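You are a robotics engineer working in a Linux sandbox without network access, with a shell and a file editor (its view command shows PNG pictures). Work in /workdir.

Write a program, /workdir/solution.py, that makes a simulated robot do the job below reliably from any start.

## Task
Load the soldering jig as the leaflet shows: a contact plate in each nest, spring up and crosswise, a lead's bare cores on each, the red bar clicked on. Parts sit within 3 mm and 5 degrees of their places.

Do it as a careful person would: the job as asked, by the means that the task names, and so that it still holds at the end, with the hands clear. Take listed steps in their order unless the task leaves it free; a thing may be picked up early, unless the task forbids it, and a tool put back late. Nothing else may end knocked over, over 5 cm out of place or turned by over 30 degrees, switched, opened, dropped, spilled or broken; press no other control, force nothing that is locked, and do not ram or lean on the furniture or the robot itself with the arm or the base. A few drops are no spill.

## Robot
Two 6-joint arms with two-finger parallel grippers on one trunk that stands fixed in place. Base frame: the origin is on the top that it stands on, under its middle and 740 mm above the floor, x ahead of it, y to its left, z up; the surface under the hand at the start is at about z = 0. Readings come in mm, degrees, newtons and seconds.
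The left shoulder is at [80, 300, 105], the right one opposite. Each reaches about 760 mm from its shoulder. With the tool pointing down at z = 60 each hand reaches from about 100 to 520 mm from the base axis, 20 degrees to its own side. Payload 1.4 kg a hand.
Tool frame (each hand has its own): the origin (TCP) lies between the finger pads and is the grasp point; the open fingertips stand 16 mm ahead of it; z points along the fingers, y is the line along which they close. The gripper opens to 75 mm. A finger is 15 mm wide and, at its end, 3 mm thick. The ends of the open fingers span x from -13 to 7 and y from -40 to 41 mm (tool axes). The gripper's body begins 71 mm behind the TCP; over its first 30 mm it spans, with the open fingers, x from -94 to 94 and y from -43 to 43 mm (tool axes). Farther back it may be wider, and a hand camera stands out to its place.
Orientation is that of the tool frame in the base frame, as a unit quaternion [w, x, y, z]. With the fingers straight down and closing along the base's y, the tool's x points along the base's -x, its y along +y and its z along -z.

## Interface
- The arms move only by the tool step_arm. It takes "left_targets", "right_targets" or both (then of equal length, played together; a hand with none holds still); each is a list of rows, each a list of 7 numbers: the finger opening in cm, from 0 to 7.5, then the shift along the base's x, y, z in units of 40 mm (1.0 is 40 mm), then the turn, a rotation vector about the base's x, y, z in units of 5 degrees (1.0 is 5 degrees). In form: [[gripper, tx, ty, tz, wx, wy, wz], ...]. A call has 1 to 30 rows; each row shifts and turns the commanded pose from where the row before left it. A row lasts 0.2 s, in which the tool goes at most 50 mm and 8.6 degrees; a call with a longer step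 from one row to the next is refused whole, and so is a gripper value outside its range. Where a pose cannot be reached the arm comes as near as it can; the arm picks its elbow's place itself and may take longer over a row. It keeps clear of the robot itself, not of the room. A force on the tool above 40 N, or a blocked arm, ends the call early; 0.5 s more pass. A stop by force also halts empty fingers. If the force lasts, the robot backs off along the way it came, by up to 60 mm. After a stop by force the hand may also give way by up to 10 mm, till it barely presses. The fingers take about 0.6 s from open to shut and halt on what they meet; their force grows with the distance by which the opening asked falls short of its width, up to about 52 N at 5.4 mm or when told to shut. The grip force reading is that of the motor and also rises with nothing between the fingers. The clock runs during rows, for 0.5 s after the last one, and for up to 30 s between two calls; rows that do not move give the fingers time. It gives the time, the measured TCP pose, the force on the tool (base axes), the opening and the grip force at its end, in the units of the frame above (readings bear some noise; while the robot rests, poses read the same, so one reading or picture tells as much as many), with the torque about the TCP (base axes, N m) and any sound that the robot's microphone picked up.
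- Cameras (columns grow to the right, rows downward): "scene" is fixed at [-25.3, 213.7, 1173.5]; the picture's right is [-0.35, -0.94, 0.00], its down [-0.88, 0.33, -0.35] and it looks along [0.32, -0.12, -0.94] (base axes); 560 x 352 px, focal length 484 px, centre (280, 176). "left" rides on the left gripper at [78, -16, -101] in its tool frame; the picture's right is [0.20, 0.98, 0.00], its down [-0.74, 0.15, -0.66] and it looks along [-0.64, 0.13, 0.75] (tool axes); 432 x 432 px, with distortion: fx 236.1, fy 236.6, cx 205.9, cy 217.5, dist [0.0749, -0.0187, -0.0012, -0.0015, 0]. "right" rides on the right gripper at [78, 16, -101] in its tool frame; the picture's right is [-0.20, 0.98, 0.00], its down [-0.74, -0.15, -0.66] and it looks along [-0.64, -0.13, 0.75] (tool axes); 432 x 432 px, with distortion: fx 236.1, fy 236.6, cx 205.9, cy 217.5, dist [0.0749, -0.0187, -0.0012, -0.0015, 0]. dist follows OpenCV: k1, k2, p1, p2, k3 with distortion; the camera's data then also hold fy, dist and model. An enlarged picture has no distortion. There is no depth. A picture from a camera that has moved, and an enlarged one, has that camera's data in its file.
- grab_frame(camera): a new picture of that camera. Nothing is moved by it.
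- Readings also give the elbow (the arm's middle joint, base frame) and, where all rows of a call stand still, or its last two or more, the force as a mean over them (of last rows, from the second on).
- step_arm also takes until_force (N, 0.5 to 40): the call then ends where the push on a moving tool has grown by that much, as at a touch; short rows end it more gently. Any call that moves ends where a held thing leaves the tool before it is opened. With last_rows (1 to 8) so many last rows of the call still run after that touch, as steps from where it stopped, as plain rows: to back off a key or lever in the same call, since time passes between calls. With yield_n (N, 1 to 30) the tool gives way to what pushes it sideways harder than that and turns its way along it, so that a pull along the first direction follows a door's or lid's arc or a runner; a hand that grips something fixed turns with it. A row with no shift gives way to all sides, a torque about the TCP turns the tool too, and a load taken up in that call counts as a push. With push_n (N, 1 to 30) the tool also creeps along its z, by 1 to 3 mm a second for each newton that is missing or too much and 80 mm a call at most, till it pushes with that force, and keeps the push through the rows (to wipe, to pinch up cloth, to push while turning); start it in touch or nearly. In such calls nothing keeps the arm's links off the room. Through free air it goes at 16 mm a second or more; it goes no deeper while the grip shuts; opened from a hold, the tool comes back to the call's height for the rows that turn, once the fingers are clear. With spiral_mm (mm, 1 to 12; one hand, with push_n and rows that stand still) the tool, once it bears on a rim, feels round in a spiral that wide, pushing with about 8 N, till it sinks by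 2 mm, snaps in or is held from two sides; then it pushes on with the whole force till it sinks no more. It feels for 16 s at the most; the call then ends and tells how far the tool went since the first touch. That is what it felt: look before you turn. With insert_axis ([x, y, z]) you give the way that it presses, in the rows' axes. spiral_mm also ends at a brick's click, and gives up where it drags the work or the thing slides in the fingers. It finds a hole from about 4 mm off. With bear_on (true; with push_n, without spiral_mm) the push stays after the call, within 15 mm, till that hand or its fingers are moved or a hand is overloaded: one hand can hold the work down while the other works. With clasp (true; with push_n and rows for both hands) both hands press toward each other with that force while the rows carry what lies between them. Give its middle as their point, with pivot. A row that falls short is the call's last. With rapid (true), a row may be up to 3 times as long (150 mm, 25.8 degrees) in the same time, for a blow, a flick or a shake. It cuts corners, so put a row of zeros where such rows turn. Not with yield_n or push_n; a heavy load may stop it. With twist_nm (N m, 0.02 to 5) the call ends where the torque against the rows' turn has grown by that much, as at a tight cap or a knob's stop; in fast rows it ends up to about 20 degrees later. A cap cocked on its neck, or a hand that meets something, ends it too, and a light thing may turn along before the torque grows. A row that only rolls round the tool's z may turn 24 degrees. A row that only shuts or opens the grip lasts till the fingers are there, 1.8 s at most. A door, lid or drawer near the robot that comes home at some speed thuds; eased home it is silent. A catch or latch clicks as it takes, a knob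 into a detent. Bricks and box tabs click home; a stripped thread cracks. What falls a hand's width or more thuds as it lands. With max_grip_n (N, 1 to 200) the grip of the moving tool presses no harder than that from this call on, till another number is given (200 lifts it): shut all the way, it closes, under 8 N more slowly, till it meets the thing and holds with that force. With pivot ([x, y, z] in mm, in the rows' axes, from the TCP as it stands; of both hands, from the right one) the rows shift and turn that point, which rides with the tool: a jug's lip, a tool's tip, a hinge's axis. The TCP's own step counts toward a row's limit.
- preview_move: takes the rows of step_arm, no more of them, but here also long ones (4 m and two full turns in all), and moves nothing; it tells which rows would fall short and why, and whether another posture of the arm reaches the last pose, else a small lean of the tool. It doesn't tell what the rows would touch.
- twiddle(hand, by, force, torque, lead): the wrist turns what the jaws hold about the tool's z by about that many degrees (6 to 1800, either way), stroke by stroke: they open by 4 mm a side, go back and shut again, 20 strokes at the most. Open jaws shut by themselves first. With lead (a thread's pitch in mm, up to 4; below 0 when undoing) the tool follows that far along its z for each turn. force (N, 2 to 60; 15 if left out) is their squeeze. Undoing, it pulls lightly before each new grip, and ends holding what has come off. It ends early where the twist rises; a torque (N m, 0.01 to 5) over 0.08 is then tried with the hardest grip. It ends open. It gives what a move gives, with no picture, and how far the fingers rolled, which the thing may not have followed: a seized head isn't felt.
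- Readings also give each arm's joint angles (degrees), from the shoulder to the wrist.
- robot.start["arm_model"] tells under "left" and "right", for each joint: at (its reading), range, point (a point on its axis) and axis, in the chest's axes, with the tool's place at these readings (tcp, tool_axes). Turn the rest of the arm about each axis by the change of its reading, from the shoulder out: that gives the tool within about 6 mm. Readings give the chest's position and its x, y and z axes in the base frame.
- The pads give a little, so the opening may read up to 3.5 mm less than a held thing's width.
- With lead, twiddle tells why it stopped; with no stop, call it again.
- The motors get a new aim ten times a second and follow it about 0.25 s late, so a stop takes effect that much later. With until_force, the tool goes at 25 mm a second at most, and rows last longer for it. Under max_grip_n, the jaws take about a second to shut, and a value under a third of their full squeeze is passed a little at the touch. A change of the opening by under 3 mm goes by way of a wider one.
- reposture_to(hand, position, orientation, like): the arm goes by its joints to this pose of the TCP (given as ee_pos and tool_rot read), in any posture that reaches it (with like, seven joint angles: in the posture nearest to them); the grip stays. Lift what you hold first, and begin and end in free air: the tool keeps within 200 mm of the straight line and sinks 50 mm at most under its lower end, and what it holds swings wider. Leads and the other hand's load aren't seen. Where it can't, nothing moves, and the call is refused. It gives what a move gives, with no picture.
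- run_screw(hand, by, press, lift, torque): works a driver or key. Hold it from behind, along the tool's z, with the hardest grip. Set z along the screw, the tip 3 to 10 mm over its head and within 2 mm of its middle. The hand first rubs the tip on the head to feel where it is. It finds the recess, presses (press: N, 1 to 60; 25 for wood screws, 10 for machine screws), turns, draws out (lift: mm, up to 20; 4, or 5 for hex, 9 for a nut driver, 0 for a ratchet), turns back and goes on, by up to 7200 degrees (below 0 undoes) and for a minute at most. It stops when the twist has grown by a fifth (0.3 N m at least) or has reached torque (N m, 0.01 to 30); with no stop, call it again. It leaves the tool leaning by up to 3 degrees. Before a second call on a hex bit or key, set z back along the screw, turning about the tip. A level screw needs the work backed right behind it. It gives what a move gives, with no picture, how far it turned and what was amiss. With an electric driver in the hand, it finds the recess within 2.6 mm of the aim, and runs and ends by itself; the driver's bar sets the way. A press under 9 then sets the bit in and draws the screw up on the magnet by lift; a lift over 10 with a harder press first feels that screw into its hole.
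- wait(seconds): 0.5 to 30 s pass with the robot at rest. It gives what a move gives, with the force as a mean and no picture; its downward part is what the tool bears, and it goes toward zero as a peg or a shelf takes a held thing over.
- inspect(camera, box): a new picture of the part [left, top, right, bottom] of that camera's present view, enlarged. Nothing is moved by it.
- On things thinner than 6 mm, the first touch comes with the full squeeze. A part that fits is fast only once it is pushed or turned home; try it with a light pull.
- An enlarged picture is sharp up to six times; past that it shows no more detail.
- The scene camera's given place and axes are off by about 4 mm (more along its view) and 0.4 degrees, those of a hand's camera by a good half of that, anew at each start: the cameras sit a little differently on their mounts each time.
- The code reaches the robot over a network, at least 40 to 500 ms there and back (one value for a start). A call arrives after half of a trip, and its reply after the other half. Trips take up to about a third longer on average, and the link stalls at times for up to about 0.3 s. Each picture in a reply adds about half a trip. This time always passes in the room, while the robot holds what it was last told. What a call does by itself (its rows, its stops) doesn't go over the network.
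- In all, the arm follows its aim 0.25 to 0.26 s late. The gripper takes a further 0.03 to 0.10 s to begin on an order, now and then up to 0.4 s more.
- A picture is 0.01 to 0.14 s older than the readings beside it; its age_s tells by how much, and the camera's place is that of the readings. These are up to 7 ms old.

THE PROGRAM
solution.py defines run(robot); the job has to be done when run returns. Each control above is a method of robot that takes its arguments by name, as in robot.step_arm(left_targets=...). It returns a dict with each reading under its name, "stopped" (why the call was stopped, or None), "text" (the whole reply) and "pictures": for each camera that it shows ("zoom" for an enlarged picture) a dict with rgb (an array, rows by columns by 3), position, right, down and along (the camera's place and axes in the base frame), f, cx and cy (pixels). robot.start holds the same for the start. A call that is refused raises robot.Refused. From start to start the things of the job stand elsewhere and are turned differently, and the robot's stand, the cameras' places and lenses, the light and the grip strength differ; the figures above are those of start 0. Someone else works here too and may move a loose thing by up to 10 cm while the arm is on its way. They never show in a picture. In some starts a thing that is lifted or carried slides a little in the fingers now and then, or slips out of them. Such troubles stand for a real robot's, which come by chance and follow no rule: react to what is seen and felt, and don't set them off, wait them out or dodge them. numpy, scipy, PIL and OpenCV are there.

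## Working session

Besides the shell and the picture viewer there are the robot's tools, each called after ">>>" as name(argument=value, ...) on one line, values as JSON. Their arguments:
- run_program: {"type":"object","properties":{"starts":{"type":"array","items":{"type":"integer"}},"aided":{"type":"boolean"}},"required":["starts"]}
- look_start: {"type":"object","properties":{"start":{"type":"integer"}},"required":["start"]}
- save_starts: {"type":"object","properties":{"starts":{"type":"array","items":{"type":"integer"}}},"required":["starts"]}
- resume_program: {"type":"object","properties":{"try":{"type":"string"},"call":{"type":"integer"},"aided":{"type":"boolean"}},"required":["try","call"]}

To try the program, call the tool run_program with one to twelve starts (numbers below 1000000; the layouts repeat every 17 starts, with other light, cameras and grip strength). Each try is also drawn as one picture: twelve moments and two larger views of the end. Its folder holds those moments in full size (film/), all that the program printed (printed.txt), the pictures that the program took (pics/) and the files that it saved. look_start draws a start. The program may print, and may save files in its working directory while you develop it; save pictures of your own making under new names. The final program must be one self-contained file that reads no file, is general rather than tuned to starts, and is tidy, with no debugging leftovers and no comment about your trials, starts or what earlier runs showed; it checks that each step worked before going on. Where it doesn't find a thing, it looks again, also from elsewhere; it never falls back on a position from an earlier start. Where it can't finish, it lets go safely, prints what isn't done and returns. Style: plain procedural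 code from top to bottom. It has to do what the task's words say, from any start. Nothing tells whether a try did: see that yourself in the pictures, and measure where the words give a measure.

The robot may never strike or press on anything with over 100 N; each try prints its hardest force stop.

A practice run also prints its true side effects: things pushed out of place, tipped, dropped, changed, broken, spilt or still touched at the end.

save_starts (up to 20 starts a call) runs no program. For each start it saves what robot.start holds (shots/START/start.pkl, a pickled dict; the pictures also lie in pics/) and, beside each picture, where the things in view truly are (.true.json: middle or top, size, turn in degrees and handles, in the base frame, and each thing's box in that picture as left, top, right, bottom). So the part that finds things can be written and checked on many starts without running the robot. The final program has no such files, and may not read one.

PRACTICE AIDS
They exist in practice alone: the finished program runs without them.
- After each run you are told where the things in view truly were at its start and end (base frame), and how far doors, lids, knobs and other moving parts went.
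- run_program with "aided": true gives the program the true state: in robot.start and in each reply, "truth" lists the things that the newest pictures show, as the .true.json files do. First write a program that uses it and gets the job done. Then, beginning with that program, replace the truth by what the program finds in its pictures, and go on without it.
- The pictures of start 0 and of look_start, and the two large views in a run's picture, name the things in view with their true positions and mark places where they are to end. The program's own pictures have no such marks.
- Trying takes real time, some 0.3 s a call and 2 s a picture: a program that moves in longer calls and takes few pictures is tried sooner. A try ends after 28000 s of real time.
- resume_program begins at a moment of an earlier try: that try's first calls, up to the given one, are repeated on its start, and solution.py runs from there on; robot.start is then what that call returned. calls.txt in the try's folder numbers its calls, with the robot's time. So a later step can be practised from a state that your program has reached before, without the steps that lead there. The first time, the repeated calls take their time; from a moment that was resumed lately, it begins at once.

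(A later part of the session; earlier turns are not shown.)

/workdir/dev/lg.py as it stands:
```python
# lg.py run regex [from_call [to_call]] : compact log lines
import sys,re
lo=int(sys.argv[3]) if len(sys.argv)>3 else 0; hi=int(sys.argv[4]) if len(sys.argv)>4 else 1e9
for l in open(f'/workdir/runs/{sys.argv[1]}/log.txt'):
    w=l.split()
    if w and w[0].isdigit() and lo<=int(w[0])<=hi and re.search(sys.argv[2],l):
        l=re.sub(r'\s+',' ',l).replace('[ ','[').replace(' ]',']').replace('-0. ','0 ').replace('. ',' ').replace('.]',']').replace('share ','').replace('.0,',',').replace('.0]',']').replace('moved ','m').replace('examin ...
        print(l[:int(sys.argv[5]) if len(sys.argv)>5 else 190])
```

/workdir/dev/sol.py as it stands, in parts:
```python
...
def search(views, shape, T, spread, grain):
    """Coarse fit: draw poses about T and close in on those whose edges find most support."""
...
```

>>> run_program(starts=[136,137,138,139,142,143,145,147,148,149,150,151], aided=true)

```text
start 136: the program ran to its end; ended at 993 s after 535 calls; force stops 1, the hardest at 40 N; side effects: none; picture: runs/030_start136/film.png
truly, at the start (base frame, mm): riveted contact plate middle [368.0, 89.0, 19.0], turned -10.0 degrees; riveted contact plate middle [503.0, -192.0, 7.0], turned 92.0 degrees; stripped lead middle [411.0, 379.0, 21.0], turned -74.0 degrees; riveted contact plate middle [229.0, -300.0, 7.0], turned 1.0 degrees; stripped lead middle [256.0, 30.0, 17.0], turned 177.0 degrees; riveted contact plate middle [386.0, -70.0, 19.0], turned 169.0 degrees; stripped lead middle [443.0, 43.0, 17.0], turned 2.0 degrees; riveted contact plate middle [427.0, -247.0, 25.0], turned 104.0 degrees; stripped lead middle [371.0,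 254.0, 20.0], turned -84.0 degrees; clamp bar middle [438.0, -452.0, 14.0], turned -36.0 degrees; lead rack middle [423.0, 334.0, 11.0], turned -74.0 degrees; plate board middle [433.0, -242.0, 9.0], turned -90.0 degrees; plate board middle [320.0, -265.0, 9.0], turned -90.0 degrees; half-used wire spool middle [660.0, -400.0, 14.0], turned 110.0 degrees; taped grommet carton middle [650.0, 500.0, 43.0], turned -94.0 degrees; shut rosin tin middle [630.0, -510.0, 11.0], turned -65.0 degrees
truly, at the end (base frame, mm): riveted contact plate middle [496.0, 50.0, 29.0], turned -180.0 degrees; stripped lead middle [366.0, 100.0, 27.0], turned -90.0 degrees; riveted contact plate middle [496.0, -100.0, 29.0], turned 180.0 degrees; stripped lead middle [366.0, 50.0, 27.0], turned -90.0 degrees; riveted contact plate middle [495.0, -49.0, 29.0], turned 180.0 degrees; stripped lead middle [366.0, 0.0, 27.0], turned -90.0 degrees; riveted contact plate middle [496.0, 101.0, 29.0], turned 180.0 degrees; stripped lead middle [366.0, -100.0, 27.0], turned -90.0 degrees; riveted contact plate middle [496.0, 0.0, 29.0], turned 180.0 degrees; stripped lead middle [366.0, -50.0, 27.0], turned -90.0 degrees; clamp bar middle [399.0, 0.0, 45.0], turned 90.0 degrees; lead rack middle [423.0, 334.0, 11.0], turned -74.0 degrees; plate board middle [320.0, -265.0, 9.0], turned -90.0 degrees; plate board middle [436.0, -242.0, 9.0], turned -90.0 degrees; shut rosin tin middle [630.0, -510.0, 11.0], turned -65.0 degrees; taped grommet carton middle [650.0, 500.0, 43.0], turned -94.0 degrees
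The jig is loaded and the bar has clicked on.

start 137: the program ran to its end; ended at 1234 s after 544 calls; force stops 0; side effects: none; picture: runs/030_start137/film.png
truly, at the start (base frame, mm): riveted contact plate middle [352.0, 183.0, 19.0], turned -148.0 degrees; stripped lead middle [432.0, 581.0, 5.0], turned -86.0 degrees; riveted contact plate middle [363.0, 91.0, 19.0], turned 86.0 degrees; stripped lead middle [378.0, 490.0, 21.0], turned -95.0 degrees; riveted contact plate middle [319.0, 23.0, 19.0], turned 54.0 degrees; stripped lead middle [374.0, 443.0, 21.0], turned -95.0 degrees; riveted contact plate middle [225.0, -123.0, 7.0], turned 136.0 degrees; stripped lead middle [312.0, 381.0, 21.0], turned 83.0 degrees; riveted contact plate middle [260.0, 27.0, 19.0], turned 155.0 degrees; stripped lead middle [272.0, 324.0, 8.0], turned -87.0 degrees; clamp bar middle [222.0, -201.0, 14.0], turned 180.0 degrees; lead rack middle [373.0, 443.0, 11.0], turned -95.0 degrees; plate board middle [420.0, -115.0, 9.0], turned -90.0 degrees; plate board middle [320.0, -115.0, 9.0], turned -90.0 degrees; shut rosin tin middle [630.0, -360.0, 11.0], turned -65.0 degrees; half-used wire spool middle [660.0, -250.0, 14.0], turned 110.0 degrees
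truly, at the end (base frame, mm): stripped lead middle [366.0, 200.0, 27.0], turned -90.0 degrees; stripped lead middle [366.0, 50.0, 27.0], turned -90.0 degrees; stripped lead middle [366.0, 150.0, 27.0], turned -90.0 degrees; stripped lead middle [366.0, 100.0, 27.0], turned -90.0 degrees; stripped lead middle [366.0, 250.0, 27.0], turned -90.0 degrees; clamp bar middle [399.0, 150.0, 45.0], turned -90.0 degrees; lead rack middle [374.0, 447.0, 11.0], turned -95.0 degrees; plate board middle [320.0, -115.0, 9.0], turned -90.0 degrees
The jig is loaded and the bar has clicked on.

start 138: the program ran to its end; ended at 1418 s after 715 calls; force stops 0; side effects: none; picture: runs/030_start138/film.png
truly, at the start (base frame, mm): riveted contact plate middle [390.0, -122.0, 7.0], turned 15.0 degrees; stripped lead middle [256.0, 501.0, 5.0], turned 112.0 degrees; riveted contact plate middle [196.0, 73.0, 19.0], turned -62.0 degrees; stripped lead middle [366.0, 453.0, 21.0], turned -76.0 degrees; riveted contact plate middle [348.0, -22.0, 19.0], turned 87.0 degrees; stripped lead middle [377.0, 408.0, 21.0], turned -76.0 degrees; riveted contact plate middle [406.0, -69.0, 19.0], turned -79.0 degrees; stripped lead middle [389.0, 362.0, 21.0], turned -76.0 degrees; riveted contact plate middle [394.0, -398.0, 7.0], turned 28.0 degrees; stripped lead middle [382.0, 275.0, 5.0], turned -91.0 degrees; clamp bar middle [373.0, -348.0, 14.0], turned 0.0 degrees; plate board middle [370.0, -215.0, 9.0], turned -90.0 degrees; lead rack middle [377.0, 407.0, 11.0], turned -76.0 degrees; plate board middle [270.0, -215.0, 9.0], turned -90.0 degrees; half-used wire spool middle [610.0, -350.0, 14.0], turned 110.0 degrees; shut rosin tin middle [580.0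, -460.0, 11.0], turned -65.0 degrees
truly, at the end (base frame, mm): riveted contact plate middle [445.0, 0.0, 29.0], turned 179.0 degrees; stripped lead middle [316.0, -50.0, 27.0], turned -90.0 degrees; riveted contact plate middle [446.0, 149.0, 29.0], turned 180.0 degrees; stripped lead middle [316.0, 100.0, 27.0], turned -90.0 degrees; riveted contact plate middle [446.0, 100.0, 29.0], turned -180.0 degrees; stripped lead middle [316.0, 50.0, 27.0], turned -90.0 degrees; riveted contact plate middle [445.0, 51.0, 29.0], turned 180.0 degrees; stripped lead middle [316.0, 0.0, 27.0], turned -90.0 degrees; riveted contact plate middle [446.0, -51.0, 29.0], turned 179.0 degrees; stripped lead middle [316.0, 150.0, 27.0], turned -90.0 degrees; clamp bar middle [349.0, 50.0, 45.0], turned 90.0 degrees; lead rack middle [375.0, 410.0, 11.0], turned -76.0 degrees; plate board middle [270.0, -215.0, 9.0], turned -90.0 degrees; plate board middle [370.0, -215.0, 9.0], turned -90.0 degrees; shut rosin tin middle [580.0, -460.0, 11.0], turned -65.0 degrees; taped grommet carton middle [600.0, 550.0, 43.0], turned -94.0 degrees
The jig is loaded and the bar has clicked on.

start 139: the program ran to its end; ended at 1225 s after 539 calls; force stops 0; side effects: none; picture: runs/030_start139/film.png
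truly, at the start (base frame, mm): riveted contact plate middle [487.0, 53.0, 7.0], turned -161.0 degrees; stripped lead middle [341.0, 627.0, 21.0], turned -90.0 degrees; riveted contact plate middle [424.0, -40.0, 7.0], turned -34.0 degrees; stripped lead middle [341.0, 701.0, 5.0], turned 92.0 degrees; riveted contact plate middle [280.0, -87.0, 7.0], turned 145.0 degrees; stripped lead middle [341.0, 533.0, 21.0], turned -90.0 degrees; riveted contact plate middle [393.0, 200.0, 19.0], turned -17.0 degrees; stripped lead middle [341.0, 486.0, 21.0], turned -90.0 degrees; riveted contact plate middle [355.0, 270.0, 19.0], turned -139.0 degrees; stripped lead middle [340.0, 439.0, 21.0], turned -90.0 degrees; clamp bar middle [278.0, -197.0, 14.0], turned 21.0 degrees; lead rack middle [340.0, 533.0, 11.0], turned -90.0 degrees; shut rosin tin middle [630.0, -260.0, 11.0], turned -65.0 degrees; plate board middle [388.0, -27.0, 9.0], turned -93.0 degrees; plate board middle [320.0, -15.0, 9.0], turned -90.0 degrees; half-used wire spool middle [660.0, -150.0, 14.0], turned 110.0 degrees
truly, at the end (base frame, mm): riveted contact plate middle [495.0, 150.0, 29.0], turned -179.0 degrees; stripped lead middle [366.0, 200.0, 27.0], turned -90.0 degrees; riveted contact plate middle [495.0, 351.0, 29.0], turned -180.0 degrees; stripped lead middle [366.0, 300.0, 27.0], turned -90.0 degrees; riveted contact plate middle [496.0, 251.0, 29.0], turned -180.0 degrees; stripped lead middle [366.0, 350.0, 27.0], turned -90.0 degrees; riveted contact plate middle [496.0, 199.0, 29.0], turned -180.0 degrees; stripped lead middle [366.0, 250.0, 27.0], turned -90.0 degrees; riveted contact plate middle [496.0, 300.0, 29.0], turned 180.0 degrees; stripped lead middle [366.0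, 150.0, 27.0], turned -90.0 degrees; clamp bar middle [399.0, 250.0, 45.0], turned -90.0 degrees; lead rack middle [340.0, 533.0, 11.0], turned -90.0 degrees
The jig is loaded and the bar has clicked on.

start 142: the program ran to its end; ended at 1297 s after 591 calls; force stops 0; side effects: none; picture: runs/030_start142/film.png
truly, at the start (base frame, mm): riveted contact plate middle [402.0, -273.0, 7.0], turned -79.0 degrees; stripped lead middle [230.0, 394.0, 5.0], turned -57.0 degrees; riveted contact plate middle [328.0, -313.0, 5.0], turned 12.0 degrees; stripped lead middle [222.0, 73.0, 5.0], turned 91.0 degrees; riveted contact plate middle [191.0, -444.0, 12.0], turned 113.0 degrees; stripped lead middle [239.0, 212.0, 21.0], turned -94.0 degrees; riveted contact plate middle [288.0, -457.0, 7.0], turned -26.0 degrees; stripped lead middle [236.0, 166.0, 21.0], turned -94.0 degrees; riveted contact plate middle [292.0, -121.0, 19.0], turned 104.0 degrees; clamp bar middle [321.0, -545.0, 14.0], turned 5.0 degrees; plate board middle [194.0, -384.0, 9.0], turned -92.0 degrees; lead rack middle [238.0, 212.0, 11.0], turned -94.0 degrees; taped grommet carton middle [600.0, 400.0, 43.0], turned -94.0 degrees; plate board middle [380.0, -375.0, 9.0], turned -86.0 degrees; shut rosin tin middle [580.0, -610.0, 11.0], turned -65.0 degrees
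truly, at the end (base frame, mm): riveted contact plate middle [445.0, -150.0, 29.0], turned 180.0 degrees; stripped lead middle [316.0, 0.0, 27.0], turned -90.0 degrees; riveted contact plate middle [446.0, -50.0, 29.0], turned 180.0 degrees; stripped lead middle [316.0, -150.0, 27.0], turned -90.0 degrees; riveted contact plate middle [446.0, -101.0, 29.0], turned -180.0 degrees; stripped lead middle [316.0, -50.0, 27.0], turned -90.0 degrees; riveted contact plate middle [446.0, -201.0, 29.0], turned 180.0 degrees; stripped lead middle [316.0, -100.0, 27.0], turned -90.0 degrees; riveted contact plate middle [446.0, -1.0, 29.0], turned -180.0 degrees; stripped lead middle [316.0, -200.0, 27.0], turned -90.0 degrees; clamp bar middle [349.0, -100.0, 45.0], turned 90.0 degrees; plate board middle [194.0, -384.0, 9.0], turned -92.0 degrees; plate board middle [380.0, -375.0, 9.0], turned -86.0 degrees; lead rack middle [237.0, 212.0, 11.0], turned -93.0 degrees; taped grommet carton middle [600.0, 400.0, 43.0], turned -94.0 degrees; shut rosin tin middle [580.0, -610.0, 11.0], turned -65.0 degrees
The jig is loaded and the bar has clicked on.

start 143: the program ran to its end; ended at 1153 s after 527 calls; force stops 0; side effects: none; picture: runs/030_start143/film.png
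truly, at the start (base frame, mm): riveted contact plate middle [370.0, -17.0, 7.0], turned -71.0 degrees; stripped lead middle [291.0, 641.0, 5.0], turned -87.0 degrees; riveted contact plate middle [199.0, -157.0, 7.0], turned 19.0 degrees; riveted contact plate middle [159.0, -86.0, 23.0], turned -165.0 degrees; stripped lead middle [293.0, 486.0, 21.0], turned -89.0 degrees; stripped lead middle [294.0, 439.0, 21.0], turned -89.0 degrees; riveted contact plate middle [288.0, 21.0, 7.0], turned -1.0 degrees; stripped lead middle [295.0, 392.0, 21.0], turned -89.0 degrees; clamp bar middle [326.0, -228.0, 14.0], turned 11.0 degrees; leaflet middle [593.0, 200.0, 133.0], turned -91.0 degrees; shut rosin tin middle [580.0, -310.0, 11.0], turned -65.0 degrees; plate board middle [404.0, -98.0, 9.0], turned -86.0 degrees; lead rack middle [292.0, 486.0, 11.0], turned -89.0 degrees; half-used wire spool middle [610.0, -200.0, 14.0], turned 110.0 degrees; plate board middle [153.0, -50.0, 9.0], turned -92.0 degrees
truly, at the end (base frame, mm): stripped lead middle [316.0, 250.0, 27.0], turned -90.0 degrees; stripped lead middle [316.0, 150.0, 27.0], turned -90.0 degrees; stripped lead middle [316.0, 200.0, 27.0], turned -90.0 degrees; stripped lead middle [316.0, 300.0, 27.0], turned -90.0 degrees; stripped lead middle [316.0, 100.0, 27.0], turned -90.0 degrees; clamp bar middle [349.0, 200.0, 45.0], turned -90.0 degrees; lead rack middle [292.0, 486.0, 11.0], turned -89.0 degrees; shut rosin tin middle [580.0, -310.0, 11.0], turned -65.0 degrees; taped grommet carton middle [600.0, 700.0, 43.0], turned -94.0 degrees
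The jig is loaded and the bar has clicked on.

start 145: the program ran to its end; ended at 1188 s after 614 calls; force stops 0; side effects: none; picture: runs/030_start145/film.png
truly, at the start (base frame, mm): riveted contact plate middle [402.0, -123.0, 7.0], turned -145.0 degrees; stripped lead middle [357.0, 632.0, 21.0], turned -93.0 degrees; riveted contact plate middle [366.0, 261.0, 19.0], turned 147.0 degrees; stripped lead middle [355.0, 585.0, 21.0], turned -93.0 degrees; riveted contact plate middle [395.0, -30.0, 7.0], turned -92.0 degrees; stripped lead middle [287.0, 765.0, 5.0], turned 49.0 degrees; riveted contact plate middle [463.0, 198.0, 19.0], turned 57.0 degrees; stripped lead middle [350.0, 491.0, 21.0], turned -93.0 degrees; riveted contact plate middle [503.0, 2.0, 7.0], turned 173.0 degrees; stripped lead middle [278.0, 391.0, 16.0], turned 120.0 degrees; clamp bar middle [179.0, -227.0, 14.0], turned -88.0 degrees; leaflet middle [637.0, 275.0, 133.0], turned -91.0 degrees; shut rosin tin middle [630.0, -260.0, 11.0], turned -65.0 degrees; lead rack middle [352.0, 538.0, 11.0], turned -93.0 degrees; plate board middle [424.0, -1.0, 9.0], turned -74.0 degrees; plate board middle [320.0, -15.0, 9.0], turned -90.0 degrees
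truly, at the end (base frame, mm): riveted contact plate middle [495.0, 151.0, 29.0], turned 180.0 degrees; stripped lead middle [366.0, 250.0, 27.0], turned -90.0 degrees; riveted contact plate middle [496.0, 299.0, 29.0], turned 180.0 degrees; stripped lead middle [366.0, 200.0, 27.0], turned -90.0 degrees; riveted contact plate middle [496.0, 200.0, 29.0], turned -179.0 degrees; stripped lead middle [366.0, 150.0, 27.0], turned -90.0 degrees; riveted contact plate middle [496.0, 349.0, 29.0], turned 180.0 degrees; stripped lead middle [366.0, 350.0, 27.0], turned -90.0 degrees; riveted contact plate middle [496.0, 249.0, 29.0], turned 180.0 degrees; stripped lead middle [366.0, 300.0, 27.0], turned -90.0 degrees; clamp bar middle [399.0, 250.0, 45.0], turned 90.0 degrees; lead rack middle [352.0, 538.0, 11.0], turned -93.0 degrees; leaflet middle [637.0, 275.0, 133.0], turned -91.0 degrees
The jig is loaded and the bar has clicked on.

start 147: the program ran to its end; ended at 1482 s after 682 calls; force stops 0; side effects: none; picture: runs/030_start147/film.png
truly, at the start (base frame, mm): riveted contact plate middle [439.0, -179.0, 7.0], turned -48.0 degrees; stripped lead middle [321.0, 540.0, 5.0], turned -70.0 degrees; riveted contact plate middle [459.0, -81.0, 19.0], turned -63.0 degrees; stripped lead middle [354.0, 393.0, 21.0], turned -87.0 degrees; riveted contact plate middle [184.0, -204.0, 7.0], turned 118.0 degrees; stripped lead middle [357.0, 346.0, 21.0], turned -87.0 degrees; riveted contact plate middle [220.0, -261.0, 7.0], turned 31.0 degrees; stripped lead middle [283.0, 260.0, 19.0], turned -68.0 degrees; riveted contact plate middle [315.0, -203.0, 7.0], turned 114.0 degrees; clamp bar middle [252.0, -407.0, 14.0], turned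 -167.0 degrees; lead rack middle [356.0, 346.0, 11.0], turned -87.0 degrees; plate board middle [349.0, -246.0, 9.0], turned -93.0 degrees; plate board middle [270.0, -215.0, 9.0], turned -90.0 degrees; half-used wire spool middle [610.0, -350.0, 14.0], turned 110.0 degrees; shut rosin tin middle [580.0, -460.0, 11.0], turned -65.0 degrees; leaflet middle [592.0, 55.0, 133.0], turned -90.0 degrees
truly, at the end (base frame, mm): stripped lead middle [316.0, 50.0, 27.0], turned -90.0 degrees; stripped lead middle [316.0, 100.0, 27.0], turned -90.0 degrees; stripped lead middle [316.0, 0.0, 27.0], turned -90.0 degrees; stripped lead middle [316.0, -50.0, 27.0], turned -90.0 degrees; clamp bar middle [349.0, 50.0, 45.0], turned -90.0 degrees; lead rack middle [356.0, 346.0, 11.0], turned -87.0 degrees; plate board middle [349.0, -246.0, 9.0], turned -93.0 degrees; plate board middle [270.0, -215.0, 9.0], turned -90.0 degrees; shut rosin tin middle [580.0, -460.0, 11.0], turned -65.0 degrees; taped grommet carton middle [600.0, 550.0, 43.0], turned -94.0 degrees; half-used wire spool middle [610.0, -350.0, 14.0], turned 110.0 degrees
The jig is loaded and the bar has clicked on.

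start 148: the program ran to its end; ended at 1098 s after 566 calls; force stops 0; side effects: none; picture: runs/030_start148/film.png
truly, at the start (base frame, mm): riveted contact plate middle [446.0, 155.0, 19.0], turned 104.0 degrees; stripped lead middle [288.0, 727.0, 5.0], turned -47.0 degrees; riveted contact plate middle [258.0, -61.0, 7.0], turned -5.0 degrees; stripped lead middle [357.0, 604.0, 21.0], turned -82.0 degrees; riveted contact plate middle [344.0, -219.0, 7.0], turned -168.0 degrees; stripped lead middle [364.0, 557.0, 21.0], turned -82.0 degrees; riveted contact plate middle [324.0, 257.0, 19.0], turned -145.0 degrees; stripped lead middle [370.0, 510.0, 21.0], turned -82.0 degrees; riveted contact plate middle [385.0, 265.0, 19.0], turned 176.0 degrees; stripped lead middle [292.0, 426.0, 5.0], turned 87.0 degrees; clamp bar middle [204.0, -156.0, 14.0], turned -3.0 degrees; leaflet middle [641.0, 237.0, 133.0], turned -92.0 degrees; shut rosin tin middle [630.0, -260.0, 11.0], turned -65.0 degrees; lead rack middle [363.0, 557.0, 11.0], turned -82.0 degrees; plate board middle [420.0, -15.0, 9.0], turned -90.0 degrees; plate board middle [320.0, -15.0, 9.0], turned -90.0 degrees
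truly, at the end (base frame, mm): riveted contact plate middle [496.0, 199.0, 29.0], turned -180.0 degrees; stripped lead middle [366.0, 350.0, 27.0], turned -90.0 degrees; stripped lead middle [366.0, 250.0, 27.0], turned -90.0 degrees; stripped lead middle [366.0, 150.0, 27.0], turned -90.0 degrees; riveted contact plate middle [496.0, 351.0, 29.0], turned -180.0 degrees; stripped lead middle [366.0, 200.0, 27.0], turned -90.0 degrees; riveted contact plate middle [495.0, 300.0, 29.0], turned -180.0 degrees; stripped lead middle [366.0, 300.0, 27.0], turned -90.0 degrees; clamp bar middle [399.0, 250.0, 45.0], turned -90.0 degrees; lead rack middle [363.0, 557.0, 11.0], turned -82.0 degrees
The jig is loaded and the bar has clicked on.

start 149: the program ran to its end; ended at 1209 s after 600 calls; force stops 0; side effects: none; picture: runs/030_start149/film.png
truly, at the start (base frame, mm): riveted contact plate middle [459.0, -125.0, 12.0], turned -146.0 degrees; stripped lead middle [214.0, 652.0, 5.0], turned 55.0 degrees; stripped lead middle [320.0, 502.0, 21.0], turned -99.0 degrees; stripped lead middle [313.0, 456.0, 21.0], turned -99.0 degrees; riveted contact plate middle [223.0, -56.0, 7.0], turned 118.0 degrees; stripped lead middle [306.0, 409.0, 21.0], turned -99.0 degrees; riveted contact plate middle [511.0, -19.0, 12.0], turned -58.0 degrees; stripped lead middle [299.0, 363.0, 21.0], turned -99.0 degrees; clamp bar middle [400.0, -279.0, 14.0], turned -23.0 degrees; lead rack middle [312.0, 456.0, 11.0], turned -99.0 degrees; plate board middle [426.0, -113.0, 9.0], turned -87.0 degrees; plate board middle [320.0, -115.0, 9.0], turned -90.0 degrees; shut rosin tin middle [630.0, -360.0, 11.0], turned -65.0 degrees; half-used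 wire spool middle [660.0, -250.0, 14.0], turned 110.0 degrees; taped grommet carton middle [650.0, 650.0, 43.0], turned -94.0 degrees
truly, at the end (base frame, mm): riveted contact plate middle [495.0, 199.0, 29.0], turned 180.0 degrees; stripped lead middle [366.0, 200.0, 27.0], turned -90.0 degrees; riveted contact plate middle [496.0, 49.0, 29.0], turned 179.0 degrees; stripped lead middle [366.0, 50.0, 27.0], turned -90.0 degrees; riveted contact plate middle [495.0, 100.0, 29.0], turned 180.0 degrees; stripped lead middle [366.0, 250.0, 27.0], turned -90.0 degrees; riveted contact plate middle [496.0, 149.0, 29.0], turned -180.0 degrees; stripped lead middle [366.0, 150.0, 27.0], turned -90.0 degrees; riveted contact plate middle [496.0, 251.0, 29.0], turned 180.0 degrees; stripped lead middle [366.0, 100.0, 27.0], turned -90.0 degrees; clamp bar middle [399.0, 150.0, 45.0], turned 90.0 degrees; lead rack middle [312.0, 456.0, 11.0], turned -99.0 degrees; plate board middle [320.0, -115.0, 9.0], turned -90.0 degrees; plate board middle [426.0, -113.0, 9.0], turned -87.0 degrees; shut rosin tin middle [630.0, -360.0, 11.0], turned -65.0 degrees
The jig is loaded and the bar has clicked on.

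start 150: the program ran to its end; ended at 974 s after 538 calls; force stops 0; side effects: none; picture: runs/030_start150/film.png
truly, at the start (base frame, mm): riveted contact plate middle [305.0, -98.0, 7.0], turned -92.0 degrees; stripped lead middle [409.0, 752.0, 5.0], turned -50.0 degrees; riveted contact plate middle [384.0, 162.0, 19.0], turned -69.0 degrees; stripped lead middle [414.0, 621.0, 21.0], turned -89.0 degrees; riveted contact plate middle [255.0, -100.0, 7.0], turned 94.0 degrees; stripped lead middle [415.0, 574.0, 21.0], turned -89.0 degrees; riveted contact plate middle [253.0, 141.0, 19.0], turned -139.0 degrees; stripped lead middle [416.0, 527.0, 21.0], turned -89.0 degrees; riveted contact plate middle [355.0, 62.0, 7.0], turned -176.0 degrees; stripped lead middle [313.0, 302.0, 17.0], turned 0.0 degrees; clamp bar middle [390.0, -212.0, 14.0], turned -5.0 degrees; lead rack middle [414.0, 574.0, 11.0], turned -89.0 degrees; shut rosin tin middle [630.0, -260.0, 11.0], turned -65.0 degrees; plate board middle [420.0, -15.0, 9.0], turned -90.0 degrees; plate board middle [320.0, -15.0, 9.0], turned -90.0 degrees; half-used wire spool middle [660.0, -150.0, 14.0], turned 110.0 degrees
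truly, at the end (base frame, mm): stripped lead middle [366.0, 150.0, 27.0], turned -90.0 degrees; riveted contact plate middle [496.0, 150.0, 29.0], turned 180.0 degrees; stripped lead middle [366.0, 200.0, 27.0], turned -90.0 degrees; stripped lead middle [366.0, 350.0, 27.0], turned -90.0 degrees; stripped lead middle [366.0, 250.0, 27.0], turned -90.0 degrees; stripped lead middle [366.0, 300.0, 27.0], turned -90.0 degrees; clamp bar middle [399.0, 250.0, 45.0], turned -90.0 degrees; lead rack middle [414.0, 574.0, 11.0], turned -89.0 degrees
The jig is loaded and the bar has clicked on.

start 151: the program ran to its end; ended at 1636 s after 767 calls; force stops 1, the hardest at 40 N; side effects: none; picture: runs/030_start151/film.png
truly, at the start (base frame, mm): riveted contact plate middle [209.0, 15.0, 7.0], turned 121.0 degrees; stripped lead middle [319.0, 682.0, 5.0], turned -96.0 degrees; riveted contact plate middle [347.0, 155.0, 19.0], turned -155.0 degrees; stripped lead middle [342.0, 565.0, 21.0], turned -97.0 degrees; stripped lead middle [336.0, 518.0, 21.0], turned -97.0 degrees; riveted contact plate middle [362.0, -179.0, 7.0], turned -54.0 degrees; stripped lead middle [330.0, 472.0, 21.0], turned -97.0 degrees; riveted contact plate middle [318.0, 243.0, 19.0], turned -101.0 degrees; stripped lead middle [245.0, 365.0, 5.0], turned -90.0 degrees; clamp bar middle [279.0, -222.0, 14.0], turned 177.0 degrees; lead rack middle [336.0, 518.0, 11.0], turned -97.0 degrees; shut rosin tin middle [580.0, -310.0, 11.0], turned -65.0 degrees; plate board middle [360.0, -91.0, 9.0], turned -90.0 degrees; half-used wire spool middle [610.0, -200.0, 14.0], turned 110.0 degrees; plate board middle [270.0, -65.0, 9.0], turned -90.0 degrees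; taped grommet carton middle [600.0, 700.0, 43.0], turned -94.0 degrees
truly, at the end (base frame, mm): stripped lead middle [316.0, 250.0, 27.0], turned -90.0 degrees; stripped lead middle [316.0, 150.0, 27.0], turned -90.0 degrees; riveted contact plate middle [446.0, 300.0, 29.0], turned 179.0 degrees; stripped lead middle [316.0, 100.0, 27.0], turned -90.0 degrees; stripped lead middle [316.0, 300.0, 27.0], turned -90.0 degrees; stripped lead middle [316.0, 200.0, 27.0], turned -90.0 degrees; clamp bar middle [349.0, 200.0, 45.0], turned 90.0 degrees; lead rack middle [336.0, 520.0, 11.0], turned -98.0 degrees; shut rosin tin middle [580.0, -310.0, 11.0], turned -65.0 degrees; plate board middle [360.0, -91.0, 9.0], turned -90.0 degrees; taped grommet carton middle [600.0, 700.0, 43.0], turned -94.0 degrees
The jig is loaded and the bar has clicked on.
```

```bash
cd /workdir; cp -r src tmp/src_030; python3 dev/sumry.py 030; for s in 136 151; do echo == $s; n=$(grep -m1 -i "force" runs/030_start$s/log.txt | cut -d' ' -f1); python3 dev/lg.py 030_start$s . $((n-14)) $((n+12)) 190 | grep -v align; done
```

```text
030_start136  SURVEY12 Prdc Prdc Pr?0.17 Pr?0.35dc Pldc Pldc xl0.15 xl0.16 Ll~ Lrdc Lldc Lldc Lldc Lldc LOADEDcccccccccc Br!(stopped in row 1 (right hand): the force on the to)dp!(['heard: snap'] snap)pccccc?0.36ccccc
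030_start137  SURVEY11 Pldc Pldc Pldc Pldc Pldc Lldc Lldc Lldc Ll~ rock Lldc Lldc LOADEDcccccccccc Br~ Bldpp!(['heard: snap'] snap)pcccccccccc
030_start138  SURVEY12 Pr?0.04 xp0.00 xp0.36 Pr~?0.28 SURVEY12 Prdddddc Pldc Prdc Plddc Pl Pl Pldc xl0.21 xl0.21 Ll Llddd Lrdc Lldc Lldc Lldc Lldc LOADEDcccccccccc Brd!(['heard: snap'] snap)pccc?0.35ccccccc
030_start139  SURVEY12 Pldc Pldc Pldc Pldc Pldc Ll~ Lldc Lldc Lldc Lldc Lldc LOADEDcccccccccc Br~ Bldpp!(['heard: snap'] snap)pcccccccccc
030_start142  SURVEY12 Prdc Prdc Prdc Pr~ Pr~?0.15 Pr~ Prdc Prdc?0.36 xl0.21 xl0.19 Lrdc Lldc Lrdc Ll~ Ll Lldc Llddc LOADEDcccccccccc Brd!(['heard: snap'] snap)pcccccccccc
030_start143  SURVEY12 Pldc Pl?0.36dc Pldc Pldc Pldc xl0.16 xl0.15 Lldc Lldc Lldc Llddc Lldc LOADEDcccccccccc Br~ Bl!(['heard: snap'] snap)cccccccccc
030_start145  SURVEY13 Pldddc Plc Pr~ Pldc Plddc Pldc xl0.16 xl0.15 Lldc Ll~ rock Lr~ Lldddc Lldc Lldc Lldc LOADEDcccccccccc Br~ Bldp!(['heard: snap'] snap)pcccccccccc
030_start147  SURVEY12 Pr~ Pldc Pr~?0.34 SURVEY11 Prdc Pr~ Pldc Prd?0.32 Pldc Pr~ Pldc xl0.17 xl0.16 Lrdc Lldc Lldc Lldc Lldc LOADEDcccccccccc Brd!(['heard: snap'] snap)pcc?0.36cccccccc
030_start148  SURVEY12 Pldc Pldddddc Pldc Pldc Pldc Ll~ Lldc Lldc Lldc Lldc Lldc LOADEDcccccccccc Br~ Br~ Blddp!(['heard: snap'] snap)pcccccccccc
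030_start149  SURVEY12 Pldc Pr~?0.16?0.15 Pr~ Pldc Pr~ Pldc Plddc Pl~ Pldddc xl0.17 xl0.18 Lldc Lldc Lldc Lldc Lldc LOADEDcccccccccc Br~ Br~ Bl!(['heard: snap'] snap)cccccccccc
030_start150  SURVEY12 Pldc Pldc Pldc Pldc Pldc xl0.23 xl0.22 Lldc Llddc Lldc Lldc Lldc LOADEDcccccccccc Br~ Bld!(['heard: snap'] snap)pcccccccccc
030_start151  SURVEY13 Pl~!(["left hand out of reach, approached as far a)!(["left hand out of reach, approached as far a) Pr~ xp0.31 xp0.32 SURVEY13 Pldc Pldddddc Pr~ Pldc Plddc Plddc xl0.18 xl0.17 Lldc Lldc Llddddddc?0.21c?0.22 Lldc Ll!(stopped in row 5 (left hand): the force on the too)dc Lldc LOADEDcccccccccc Br~ Br~ Bld!(['heard: snap'] snap)pcccccccccc
== 136
459 854 cf lead #90 at [-91.8 -99.8 30.3] yaw -0 tilt 2 m[1 0.2 1.3 -1.8 0.7 -0.2] 0.48/69 TRUE [366, -100, 27] y-90.0 t0 
463 865 cf lead #91 at [-92.7 -50.1 28.7] yaw 0 tilt 1 m[0.1 -0.1 -0.3 0.6 0.2 0.1] 0.55/71 TRUE [366, -50, 27] y-90.0 t0 
468 876 ex bar #92 at [59.6 -451.9 2] yaw 144 tilt 1 m[1.6 0.1 2 0.4 -0.4 0] 0.59/420 TRUE [438, -452, 14] y-36.0 t0 
468 876 checkpoint 
468 876 option 1 12 0 4.51 
468 876 plan bar right 0 [21.8 0 31.7] tilt 0 [1.6 0 29.3 15.7 0 179.3] 28 
470 883 sight bar #93 at [60.9 -453.5 1.4] yaw 144 tilt 1 m[1.3 -1.6 -0.6 0.1 0 -0] 0.62/108 TRUE [438, -452, 14] y-36.0 t0 
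471 887 at grasp [-0.5 -0.4 -1.3] [-2.5 1.1 0.2] 
472 888 ! stopped in row 1 (right hand): the force on the tool passed its limit at 40 N (the readings are from after the stop); the commanded pose is now the measured one [] None 
473 890 shut 15.20 
474 891 lifted 15.20 [-0.6 -0.5 -1.5] 
475 891 sight bar #94 at [59.8 -453.4 25.6] yaw 144 tilt 1 m[1 -0.9 0.8 -0.3 -0.5 -0] 0.51/51 TRUE [436, -451, 37] y-36.0 t2 
478 897 sight bar #95 at [20.9 -0.8 64.3] yaw -90 tilt 1 m[0.1 -0.3 -0.6 -0.4 0.1 -0.1] 0.55/57 TRUE [398, -2, 79] y90.0 t1 
480 900 hover [-1 -3 -3.9 -0.8 0.7 -0.2] 
482 903 hover [1.4 0.5 -1 0 -0.1 -0] 
484 906 hover [-0.2 -0.7 -2.5 -0.1 0.3 0.1] 
== 151
579 1289 sight lead #85 at [-92.6 -99.8 29.9] yaw -0 tilt 20 m[-0.4 -0.1 -0.2 0.1 -0.4 0.2] 0.53/68 TRUE [316, 100, 28] y-90.0 t20 
579 1289 down [-0.9 1.1 2.5] [0.2 0.2 0.9 -0.3 0 -0] 
583 1292 sight lead #86 at [-92.2 -99.6 29.9] yaw -0 tilt 20 m[0.4 0.2 0 0 0.2 -0.1] 0.51/90 TRUE [316, 100, 27] y-90.0 t0 
583 1292 left [0.6 0.4 0.9 -0.3 0.2 -0.1] 
586 1298 cf lead #87 at [-92.8 -100.1 29] yaw 0 tilt 1 m[0 -0.1 0 0.9 0.4 0.1] 0.52/71 TRUE [316, 100, 27] y-90.0 t0 
590 1305 ex lead #88 at [-163.6 165.8 8.8] yaw 0 tilt 1 m[2.4 -0.2 4.8 0 1.4 0.1] 0.91/334 TRUE [245, 365, 5] y-90.0 t1 
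590 1305 checkpoint 
590 1305 option 0 18 1 8.91 
590 1305 plan lead left 1 [-92.8 0 29] tilt 0 [67.6 0 11.3 0 10 -0] 12 
592 1320 sight lead #89 at [-164.2 165.8 8.8] yaw -0 tilt 1 m[-0.6 0 0 0 0 -0.1] 0.73/86 TRUE [245, 365, 5] y-90.0 t1 
593 1322 ! stopped in row 5 (left hand): the force on the tool passed its limit at 40 N (the readings are from after the stop); the commanded pose is now the measured one [] None 
594 1324 at grasp [-1.1 -3 0.9] [0.2 -0.4 -0.2] 
595 1327 at grasp [-0.5 -1 0.6] [2.4 1 1.5] 
596 1329 shut 5.10 
597 1330 lifted 5.10 [-0.3 -0.4 -1] 
598 1330 sight lead #90 at [-163.1 167 35.2] yaw -0 tilt 0 m[0 -0.1 -0.5 0 -0.9 -0] 0.67/76 TRUE [246, 367, 32] y-90.0 t1 
601 1333 sight lead #91 at [-92.4 2.7 62.2] yaw -0 tilt 0 m[0 0.1 0.1 0 0.1 -0.1] 0.63/76 TRUE [317, 202, 60] y-90.0 t0 
603 1338 hover [0.5 0.3 -1.1 -0.1 -0.1 0.2] 
```

```bash
cd /workdir; cat > dev/endchk.py <<'E'
import sys,glob,re
for f in sorted(glob.glob(f'/workdir/runs/{sys.argv[1]}_start*/log.txt')):
    L=[l for l in open(f) if ' confirm ' in l][-10:]
    out=[]
    for l in L:
        m=re.search(r'confirm (\w+).*share (\S+)/.*TRUE \[(.*?)\] y(\S+) t(\d+)',l)
        if m: out.append('%s z%d y%d t%s'%(m[1][0],float(m[3].split(',')[2]),abs(float(m[4])),m[5]))
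    print(f.split('/')[-2],' | '.join(sorted(set(out))),len(out))
E
python3 dev/endchk.py 030
```

```text
030_start136 l z27 y90 t0 | p z29 y180 t0 10
030_start137 l z27 y90 t0 | p z29 y180 t0 10
030_start138 l z27 y90 t0 | p z29 y179 t0 | p z29 y180 t0 10
030_start139 l z27 y90 t0 | p z29 y179 t0 | p z29 y180 t0 10
030_start142 l z27 y90 t0 | p z29 y180 t0 10
030_start143 l z27 y90 t0 | p z29 y180 t0 10
030_start145 l z27 y90 t0 | p z29 y179 t0 | p z29 y180 t0 10
030_start147 l z27 y90 t0 | p z29 y180 t0 10
030_start148 l z27 y90 t0 | p z29 y180 t0 10
030_start149 l z27 y90 t0 | p z29 y179 t0 | p z29 y180 t0 10
030_start150 l z27 y90 t0 | p z29 y180 t0 10
030_start151 l z27 y90 t0 | p z29 y179 t0 | p z29 y180 t0 10
```

```bash
cd /workdir; python3 dev/lg.py 030_start151 . 126 165 200 | grep -v -E 'align|checkp'; echo; python3 dev/lg.py 030_start151 'lead|down|left' 500 587 150 | grep -v -E 'align|checkp'
```

```text
128 241 spotted b[-48 -424 12]0.64 l[-4 486 4]0.94 l[2 274 20]0.80 l[-84 166 4]0.79 l[4 322 20]0.78 l[16 368 20]0.72 l[-10 472 20]0.63 l[-92 -16 28]0.52 p[-74 -348 4]0.77 p[-118 -186 4]0.77 p[34 -380 
130 260 ex plate #0 at [-70.3 -324.7 25.1] yaw 168 tilt 69 m[3.7 23.3 22.6 -24.4 86.9 125.3] 0.38/109 
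130 260 option 0 4 189 2.10 
130 260 plan plate left None [-170.5 383.5 5.7] tilt 25 [-4.3 7.1 8.7 -51.8 29.1 112.4] 38 
133 293 ex plate #1 at [-62.4 -317.5 17.9] yaw 21 tilt 81 m[7.9 7.2 -7.3 -9.2 -78.7 -20.4] 0.38/127 
135 325 ! None ["left hand out of reach, approached as far as the arm can: row 10 (row 10: the arm would meet the robot's body; short by 7.0 mm and 1.0 degrees)"] None 
136 326 ! None ["left hand out of reach, approached as far as the arm can: row 1 (row 1: the arm would meet the robot's body; short by 8.0 mm and 1.0 degrees)"] None 
138 334 ex plate #2 at [-59.9 -315.4 20.7] yaw -179 tilt 94 m[2.6 2.1 2.9 -9.7 107.7 4.3] 0.45/127 
138 334 option 1 11 303 4.71 
138 334 plan plate right None [-46.8 -63.9 21.5] tilt 45 [-0.9 10.9 0.7 -68.6 -74.8 -63.7] 38 
142 369 ex plate #3 at [-58.6 -312.9 15.2] yaw 6 tilt 104 m[1.3 2.5 -5.5 -2.5 158.9 -25.6] 0.31/117 
144 386 ex plate #4 at [-65.2 -316.1 18.1] yaw -177 tilt 94 m[-5.3 -0.7 -2.7 -0.2 -26 1.8] 0.32/117 

504 1140 sight lead #72 at [-92.7 1.1 26.2] yaw -0 tilt 2 m[0 0.4 -3.8 0 -2.4 -0.3] 0.48/71 TRUE [316, 200, 30] y-84.0 t86 
504 1140 down [0.4 0.2 1.9] [0.1 1.1 -2.8 -0.1 -2 -0.5] 
509 1151 sight lead #73 at [-90.2 0.9 33.5] yaw -0 tilt 0 m[-0.1 0 0 0 0 0] 0.44/72 TRUE [319, 200, 35] y-112.0 t86 
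509 1151 down [0.9 -0.3 3.6] [2.6 0.9 4.5 -0.3 -0.2 -0.2] 
520 1172 sight lead #74 at [-91.7 0.8 33.5] yaw -0 tilt 0 m[0 0 -0.2 0 -0.1 0] 0.47/72 TRUE [317, 200, 34] y-115.0 t87 
520 1172 down [-0.2 0.2 4.2] [1.1 0.8 4.5 -0.4 0 -0.2] 
525 1183 sight lead #75 at [-92.1 0.8 33.5] yaw -0 tilt 0 m[0 0 -0.2 0 -0.1 0] 0.47/72 TRUE [317, 200, 34] y-117.0 t87 
525 1183 down [1.4 0.2 6.4] [0.7 0.8 4.5 -0.3 0 -0] 
536 1204 sight lead #76 at [-88.7 0.8 33.5] yaw 0 tilt 1 m[0 0 0.2 0 0.3 0] 0.43/72 TRUE [320, 200, 34] y-117.0 t87 
536 1204 down [0.1 0.3 4.7] [4.1 0.8 4.5 -0.5 0.2 0] 
541 1215 sight lead #77 at [-90.1 0.9 33.3] yaw -0 tilt 0 m[0 0 0 0 0.1 -0] 0.42/72 TRUE [319, 200, 34] y-119.0 t87 
541 1215 down [0.2 0.3 7.6] [2.7 0.9 4.3 -0.5 0.2 -0.2] 
545 1220 sight lead #78 at [-90.2 0.8 33.4] yaw -0 tilt 1 m[0 -0.1 0.1 0 0.1 -0] 0.46/88 TRUE [319, 200, 35] y-119.0 t87 
545 1220 left [2.6 0.8 4.4 -0.5 0.3 -0.2] 
548 1226 cf lead #79 at [-94.9 -0.1 31.8] yaw 0 tilt 138 m[-2.1 -0.1 2.8 -138.1 -0.1 1] 0.21/77 TRUE [319, 200, 35] y-119.0 t87 
551 1229 cf lead #80 at [-95 -0.2 32.2] yaw 0 tilt 36 m[-2.2 -0.2 3.2 36.1 0.4 0.1] 0.22/75 TRUE [319, 200, 35] y-119.0 t87 
555 1236 ex lead #81 at [-90.4 -0.4 37.1] yaw 0 tilt 90 m[-0.2 -1.2 3.8 90.5 1.2 -1.6] 0.53/334 TRUE [319, 200, 35] y-119.0 t87 
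555 1236 plan lead left 0 [-92.8 -100 29] tilt 20 [56.5 8.8 6.1 -55 0 -0] 16 
557 1248 sight lead #82 at [-89.5 -0.2 38.2] yaw 0 tilt 90 m[0.9 0.2 1.1 0 -0.1 0.1] 0.50/92 TRUE [319, 200, 35] y-119.0 t87 
563 1260 sight lead #83 at [-88.1 -0.8 65.4] yaw -0 tilt 89 m[-0.2 0 0.3 0 0.3 0.1] 0.51/72 TRUE [321, 199, 62] y-108.0 t87 
566 1265 sight lead #84 at [-91.3 -97.3 59.3] yaw -0 tilt 19 m[0 -0.2 -0.4 0 -0.7 0.7] 0.62/72 TRUE [317, 102, 60] y-90.0 t18 
579 1289 sight lead #85 at [-92.6 -99.8 29.9] yaw -0 tilt 20 m[-0.4 -0.1 -0.2 0.1 -0.4 0.2] 0.53/68 TRUE [316, 100, 28] y-90.0 t20 
579 1289 down [-0.9 1.1 2.5] [0.2 0.2 0.9 -0.3 0 -0] 
583 1292 sight lead #86 at [-92.2 -99.6 29.9] yaw -0 tilt 20 m[0.4 0.2 0 0 0.2 -0.1] 0.51/90 TRUE [316, 100, 27] y-90.0 t0 
583 1292 left [0.6 0.4 0.9 -0.3 0.2 -0.1] 
586 1298 cf lead #87 at [-92.8 -100.1 29] yaw 0 tilt 1 m[0 -0.1 0 0.9 0.4 0.1] 0.52/71 TRUE [316, 100, 27] y-90.0 t0 
```

```bash
cd /workdir; python3 dev/lg.py 030_start138 . 126 156 170 | grep -v -E 'align|checkp'; echo; for s in 148 149 151; do python3 dev/lg.py 030_start$s 'plan bar|examine bar|option' 440 900 150 | tail -9 | grep -A9 -B1 bar| head -9; done
```

```text
128 212 spotted b[44 -400 12]0.79 l[-70 454 4]0.95 l[56 226 4]0.89 l[36 404 20]0.87 l[64 314 20]0.84 l[54 360 20]0.81 l[-94 -28 28]0.50 p[66 -450 4]0.78 p[62 -172 4]0.64 
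130 231 ex plate #0 at [67.2 -450.1 1.1] yaw 28 tilt 1 m[1.2 -0.1 -1.4 -0.7 -0.4 28] 0.65/124 
130 231 option 1 10 0 2.31 
130 231 plan plate right 0 [118.3 -100 22] tilt 0 [-3 3.6 22.9 -15.7 -15.7 -89] 12 
132 247 sight plate #1 at [69.4 -422 -2.5] yaw 27 tilt 17 m[2.2 28.1 -3.6 16 -6.5 -0] 0.04/98 
134 250 ex plate #2 at [97.9 -453.6 8.9] yaw 104 tilt 145 m[30.7 -3.5 7.9 52.5 136.2 -7.6] 0.00/65 
136 272 ex plate #3 at [63.9 -411.8 6.6] yaw -177 tilt 70 m[-3.3 38.3 5.5 -9.2 96.8 137.1] 0.36/51 
136 272 option 1 10 206 17.76 
136 272 plan plate right None [-41.2 -73 17.5] tilt 25 [2.2 8.1 8.6 -45.2 -34.5 -97.9] 38 
139 309 sight plate #4 at [65 -413.7 3.8] yaw -177 tilt 78 m[1 -1.9 -2.8 -8.3 0.5 2.2] 0.28/127 
141 312 ex plate #5 at [65.4 -407.4 -9.9] yaw -127 tilt 70 m[1.5 4.4 -16.5 1 56.6 22.7] 0.38/127 

469 903 ex bar #89 at [-172.4 -407.7 1.1] yaw 177 tilt 1 m[-66.4 4.3 1.1 0.7 0 0.1] 0.58/330 TRUE [204, -156, 14] y-3.0 t0 
469 903 option 1 11 421 7.17 
469 903 plan bar right None [-191.9 -310.2 0] tilt 0 [-0.5 0 28.5 0 0 180] 28 
479 931 ex bar #91 at [-171.9 -408.4 4.4] yaw 177 tilt 0 m[1.4 1 2.9 -0.4 0 0] 0.58/420 TRUE [204, -157, 14] y-3.0 t0 
479 931 option 1 11 549 9.04 
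479 931 plan bar right None [-209 -291.5 0] tilt 0 [-0.5 0 28.5 0 0 180] 28 
491 964 option 0 3 1 2.50 
491 964 plan bar left 1 [21.8 0 31.7] tilt 0 [0.5 0 28.5 0 0 0] 28 
496 982 ex bar #96 at [-209.7 -289.7 3.9] yaw -89 tilt 1 m[-1.3 1 1.3 -0.5 -0.9 0.3] 0.66/344 TRUE [169, -37, 14] y91.0 t0 
520 1037 ex bar #107 at [23.3 -429.8 -0.7] yaw 157 tilt 1 m[1.3 0.2 -0.7 1.3 0 0.7] 0.63/398 TRUE [400, -279, 14] y-23.0 t0 
520 1037 option 1 11 391 8.40 
520 1037 plan bar right None [-198.6 -156.7 0] tilt 0 [-0.5 0 28.5 0 0 180] 28 
530 1071 ex bar #109 at [24.2 -429.2 2.8] yaw 157 tilt 0 m[0.3 0.4 4.3 -3.4 0.6 -0.2] 0.56/420 TRUE [400, -280, 14] y-23.0 t0 
530 1071 option 1 11 106 10.17 
530 1071 plan bar right None [-193.9 -177.6 0] tilt 0 [-0.5 0 28.5 0 0 180] 28 
542 1108 option 0 3 0 2.16 
542 1108 plan bar left 0 [21.8 0 31.7] tilt 0 [0.5 0 28.5 0 0 0] 28 
547 1127 ex bar #114 at [-196.8 -182.8 0.2] yaw -89 tilt 1 m[-3.2 -2 0.4 0 -0.1 0.2] 0.58/308 TRUE [183, -28, 14] y91.0 t0 
679 1464 ex bar #112 at [-49.8 -422.7 -0.4] yaw 177 tilt 1 m[-1.8 1.3 -0.4 0.9 0.8 -0.4] 0.60/393 TRUE [279, -222, 14] y177.0 t0 
679 1464 option 1 11 52 7.60 
679 1464 plan bar right None [-31.7 -188.7 0] tilt 0 [-0.5 0 28.5 0 0 180] 28 
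690 1497 ex bar #114 at [-45.9 -422.8 9] yaw 177 tilt 1 m[3.9 1.2 9.6 -3.2 0 -0.2] 0.54/420 TRUE [278, -223, 14] y177.0 t0 
690 1497 option 1 11 146 9.54 
690 1497 plan bar right None [-17.4 -186 0] tilt 0 [-0.5 0 28.5 0 0 180] 28 
702 1528 option 0 11 1 2.90 
702 1528 plan bar left 1 [21.8 0 31.7] tilt 0 [-0.5 0 28.5 0 0 180] 28 
707 1542 ex bar #119 at [-18.4 -188.3 2.2] yaw 178 tilt 3 m[1.6 1.3 0.1 3.6 -2.3 0.3] 0.55/420 TRUE [309, 12, 14] y178.0 t0 
```

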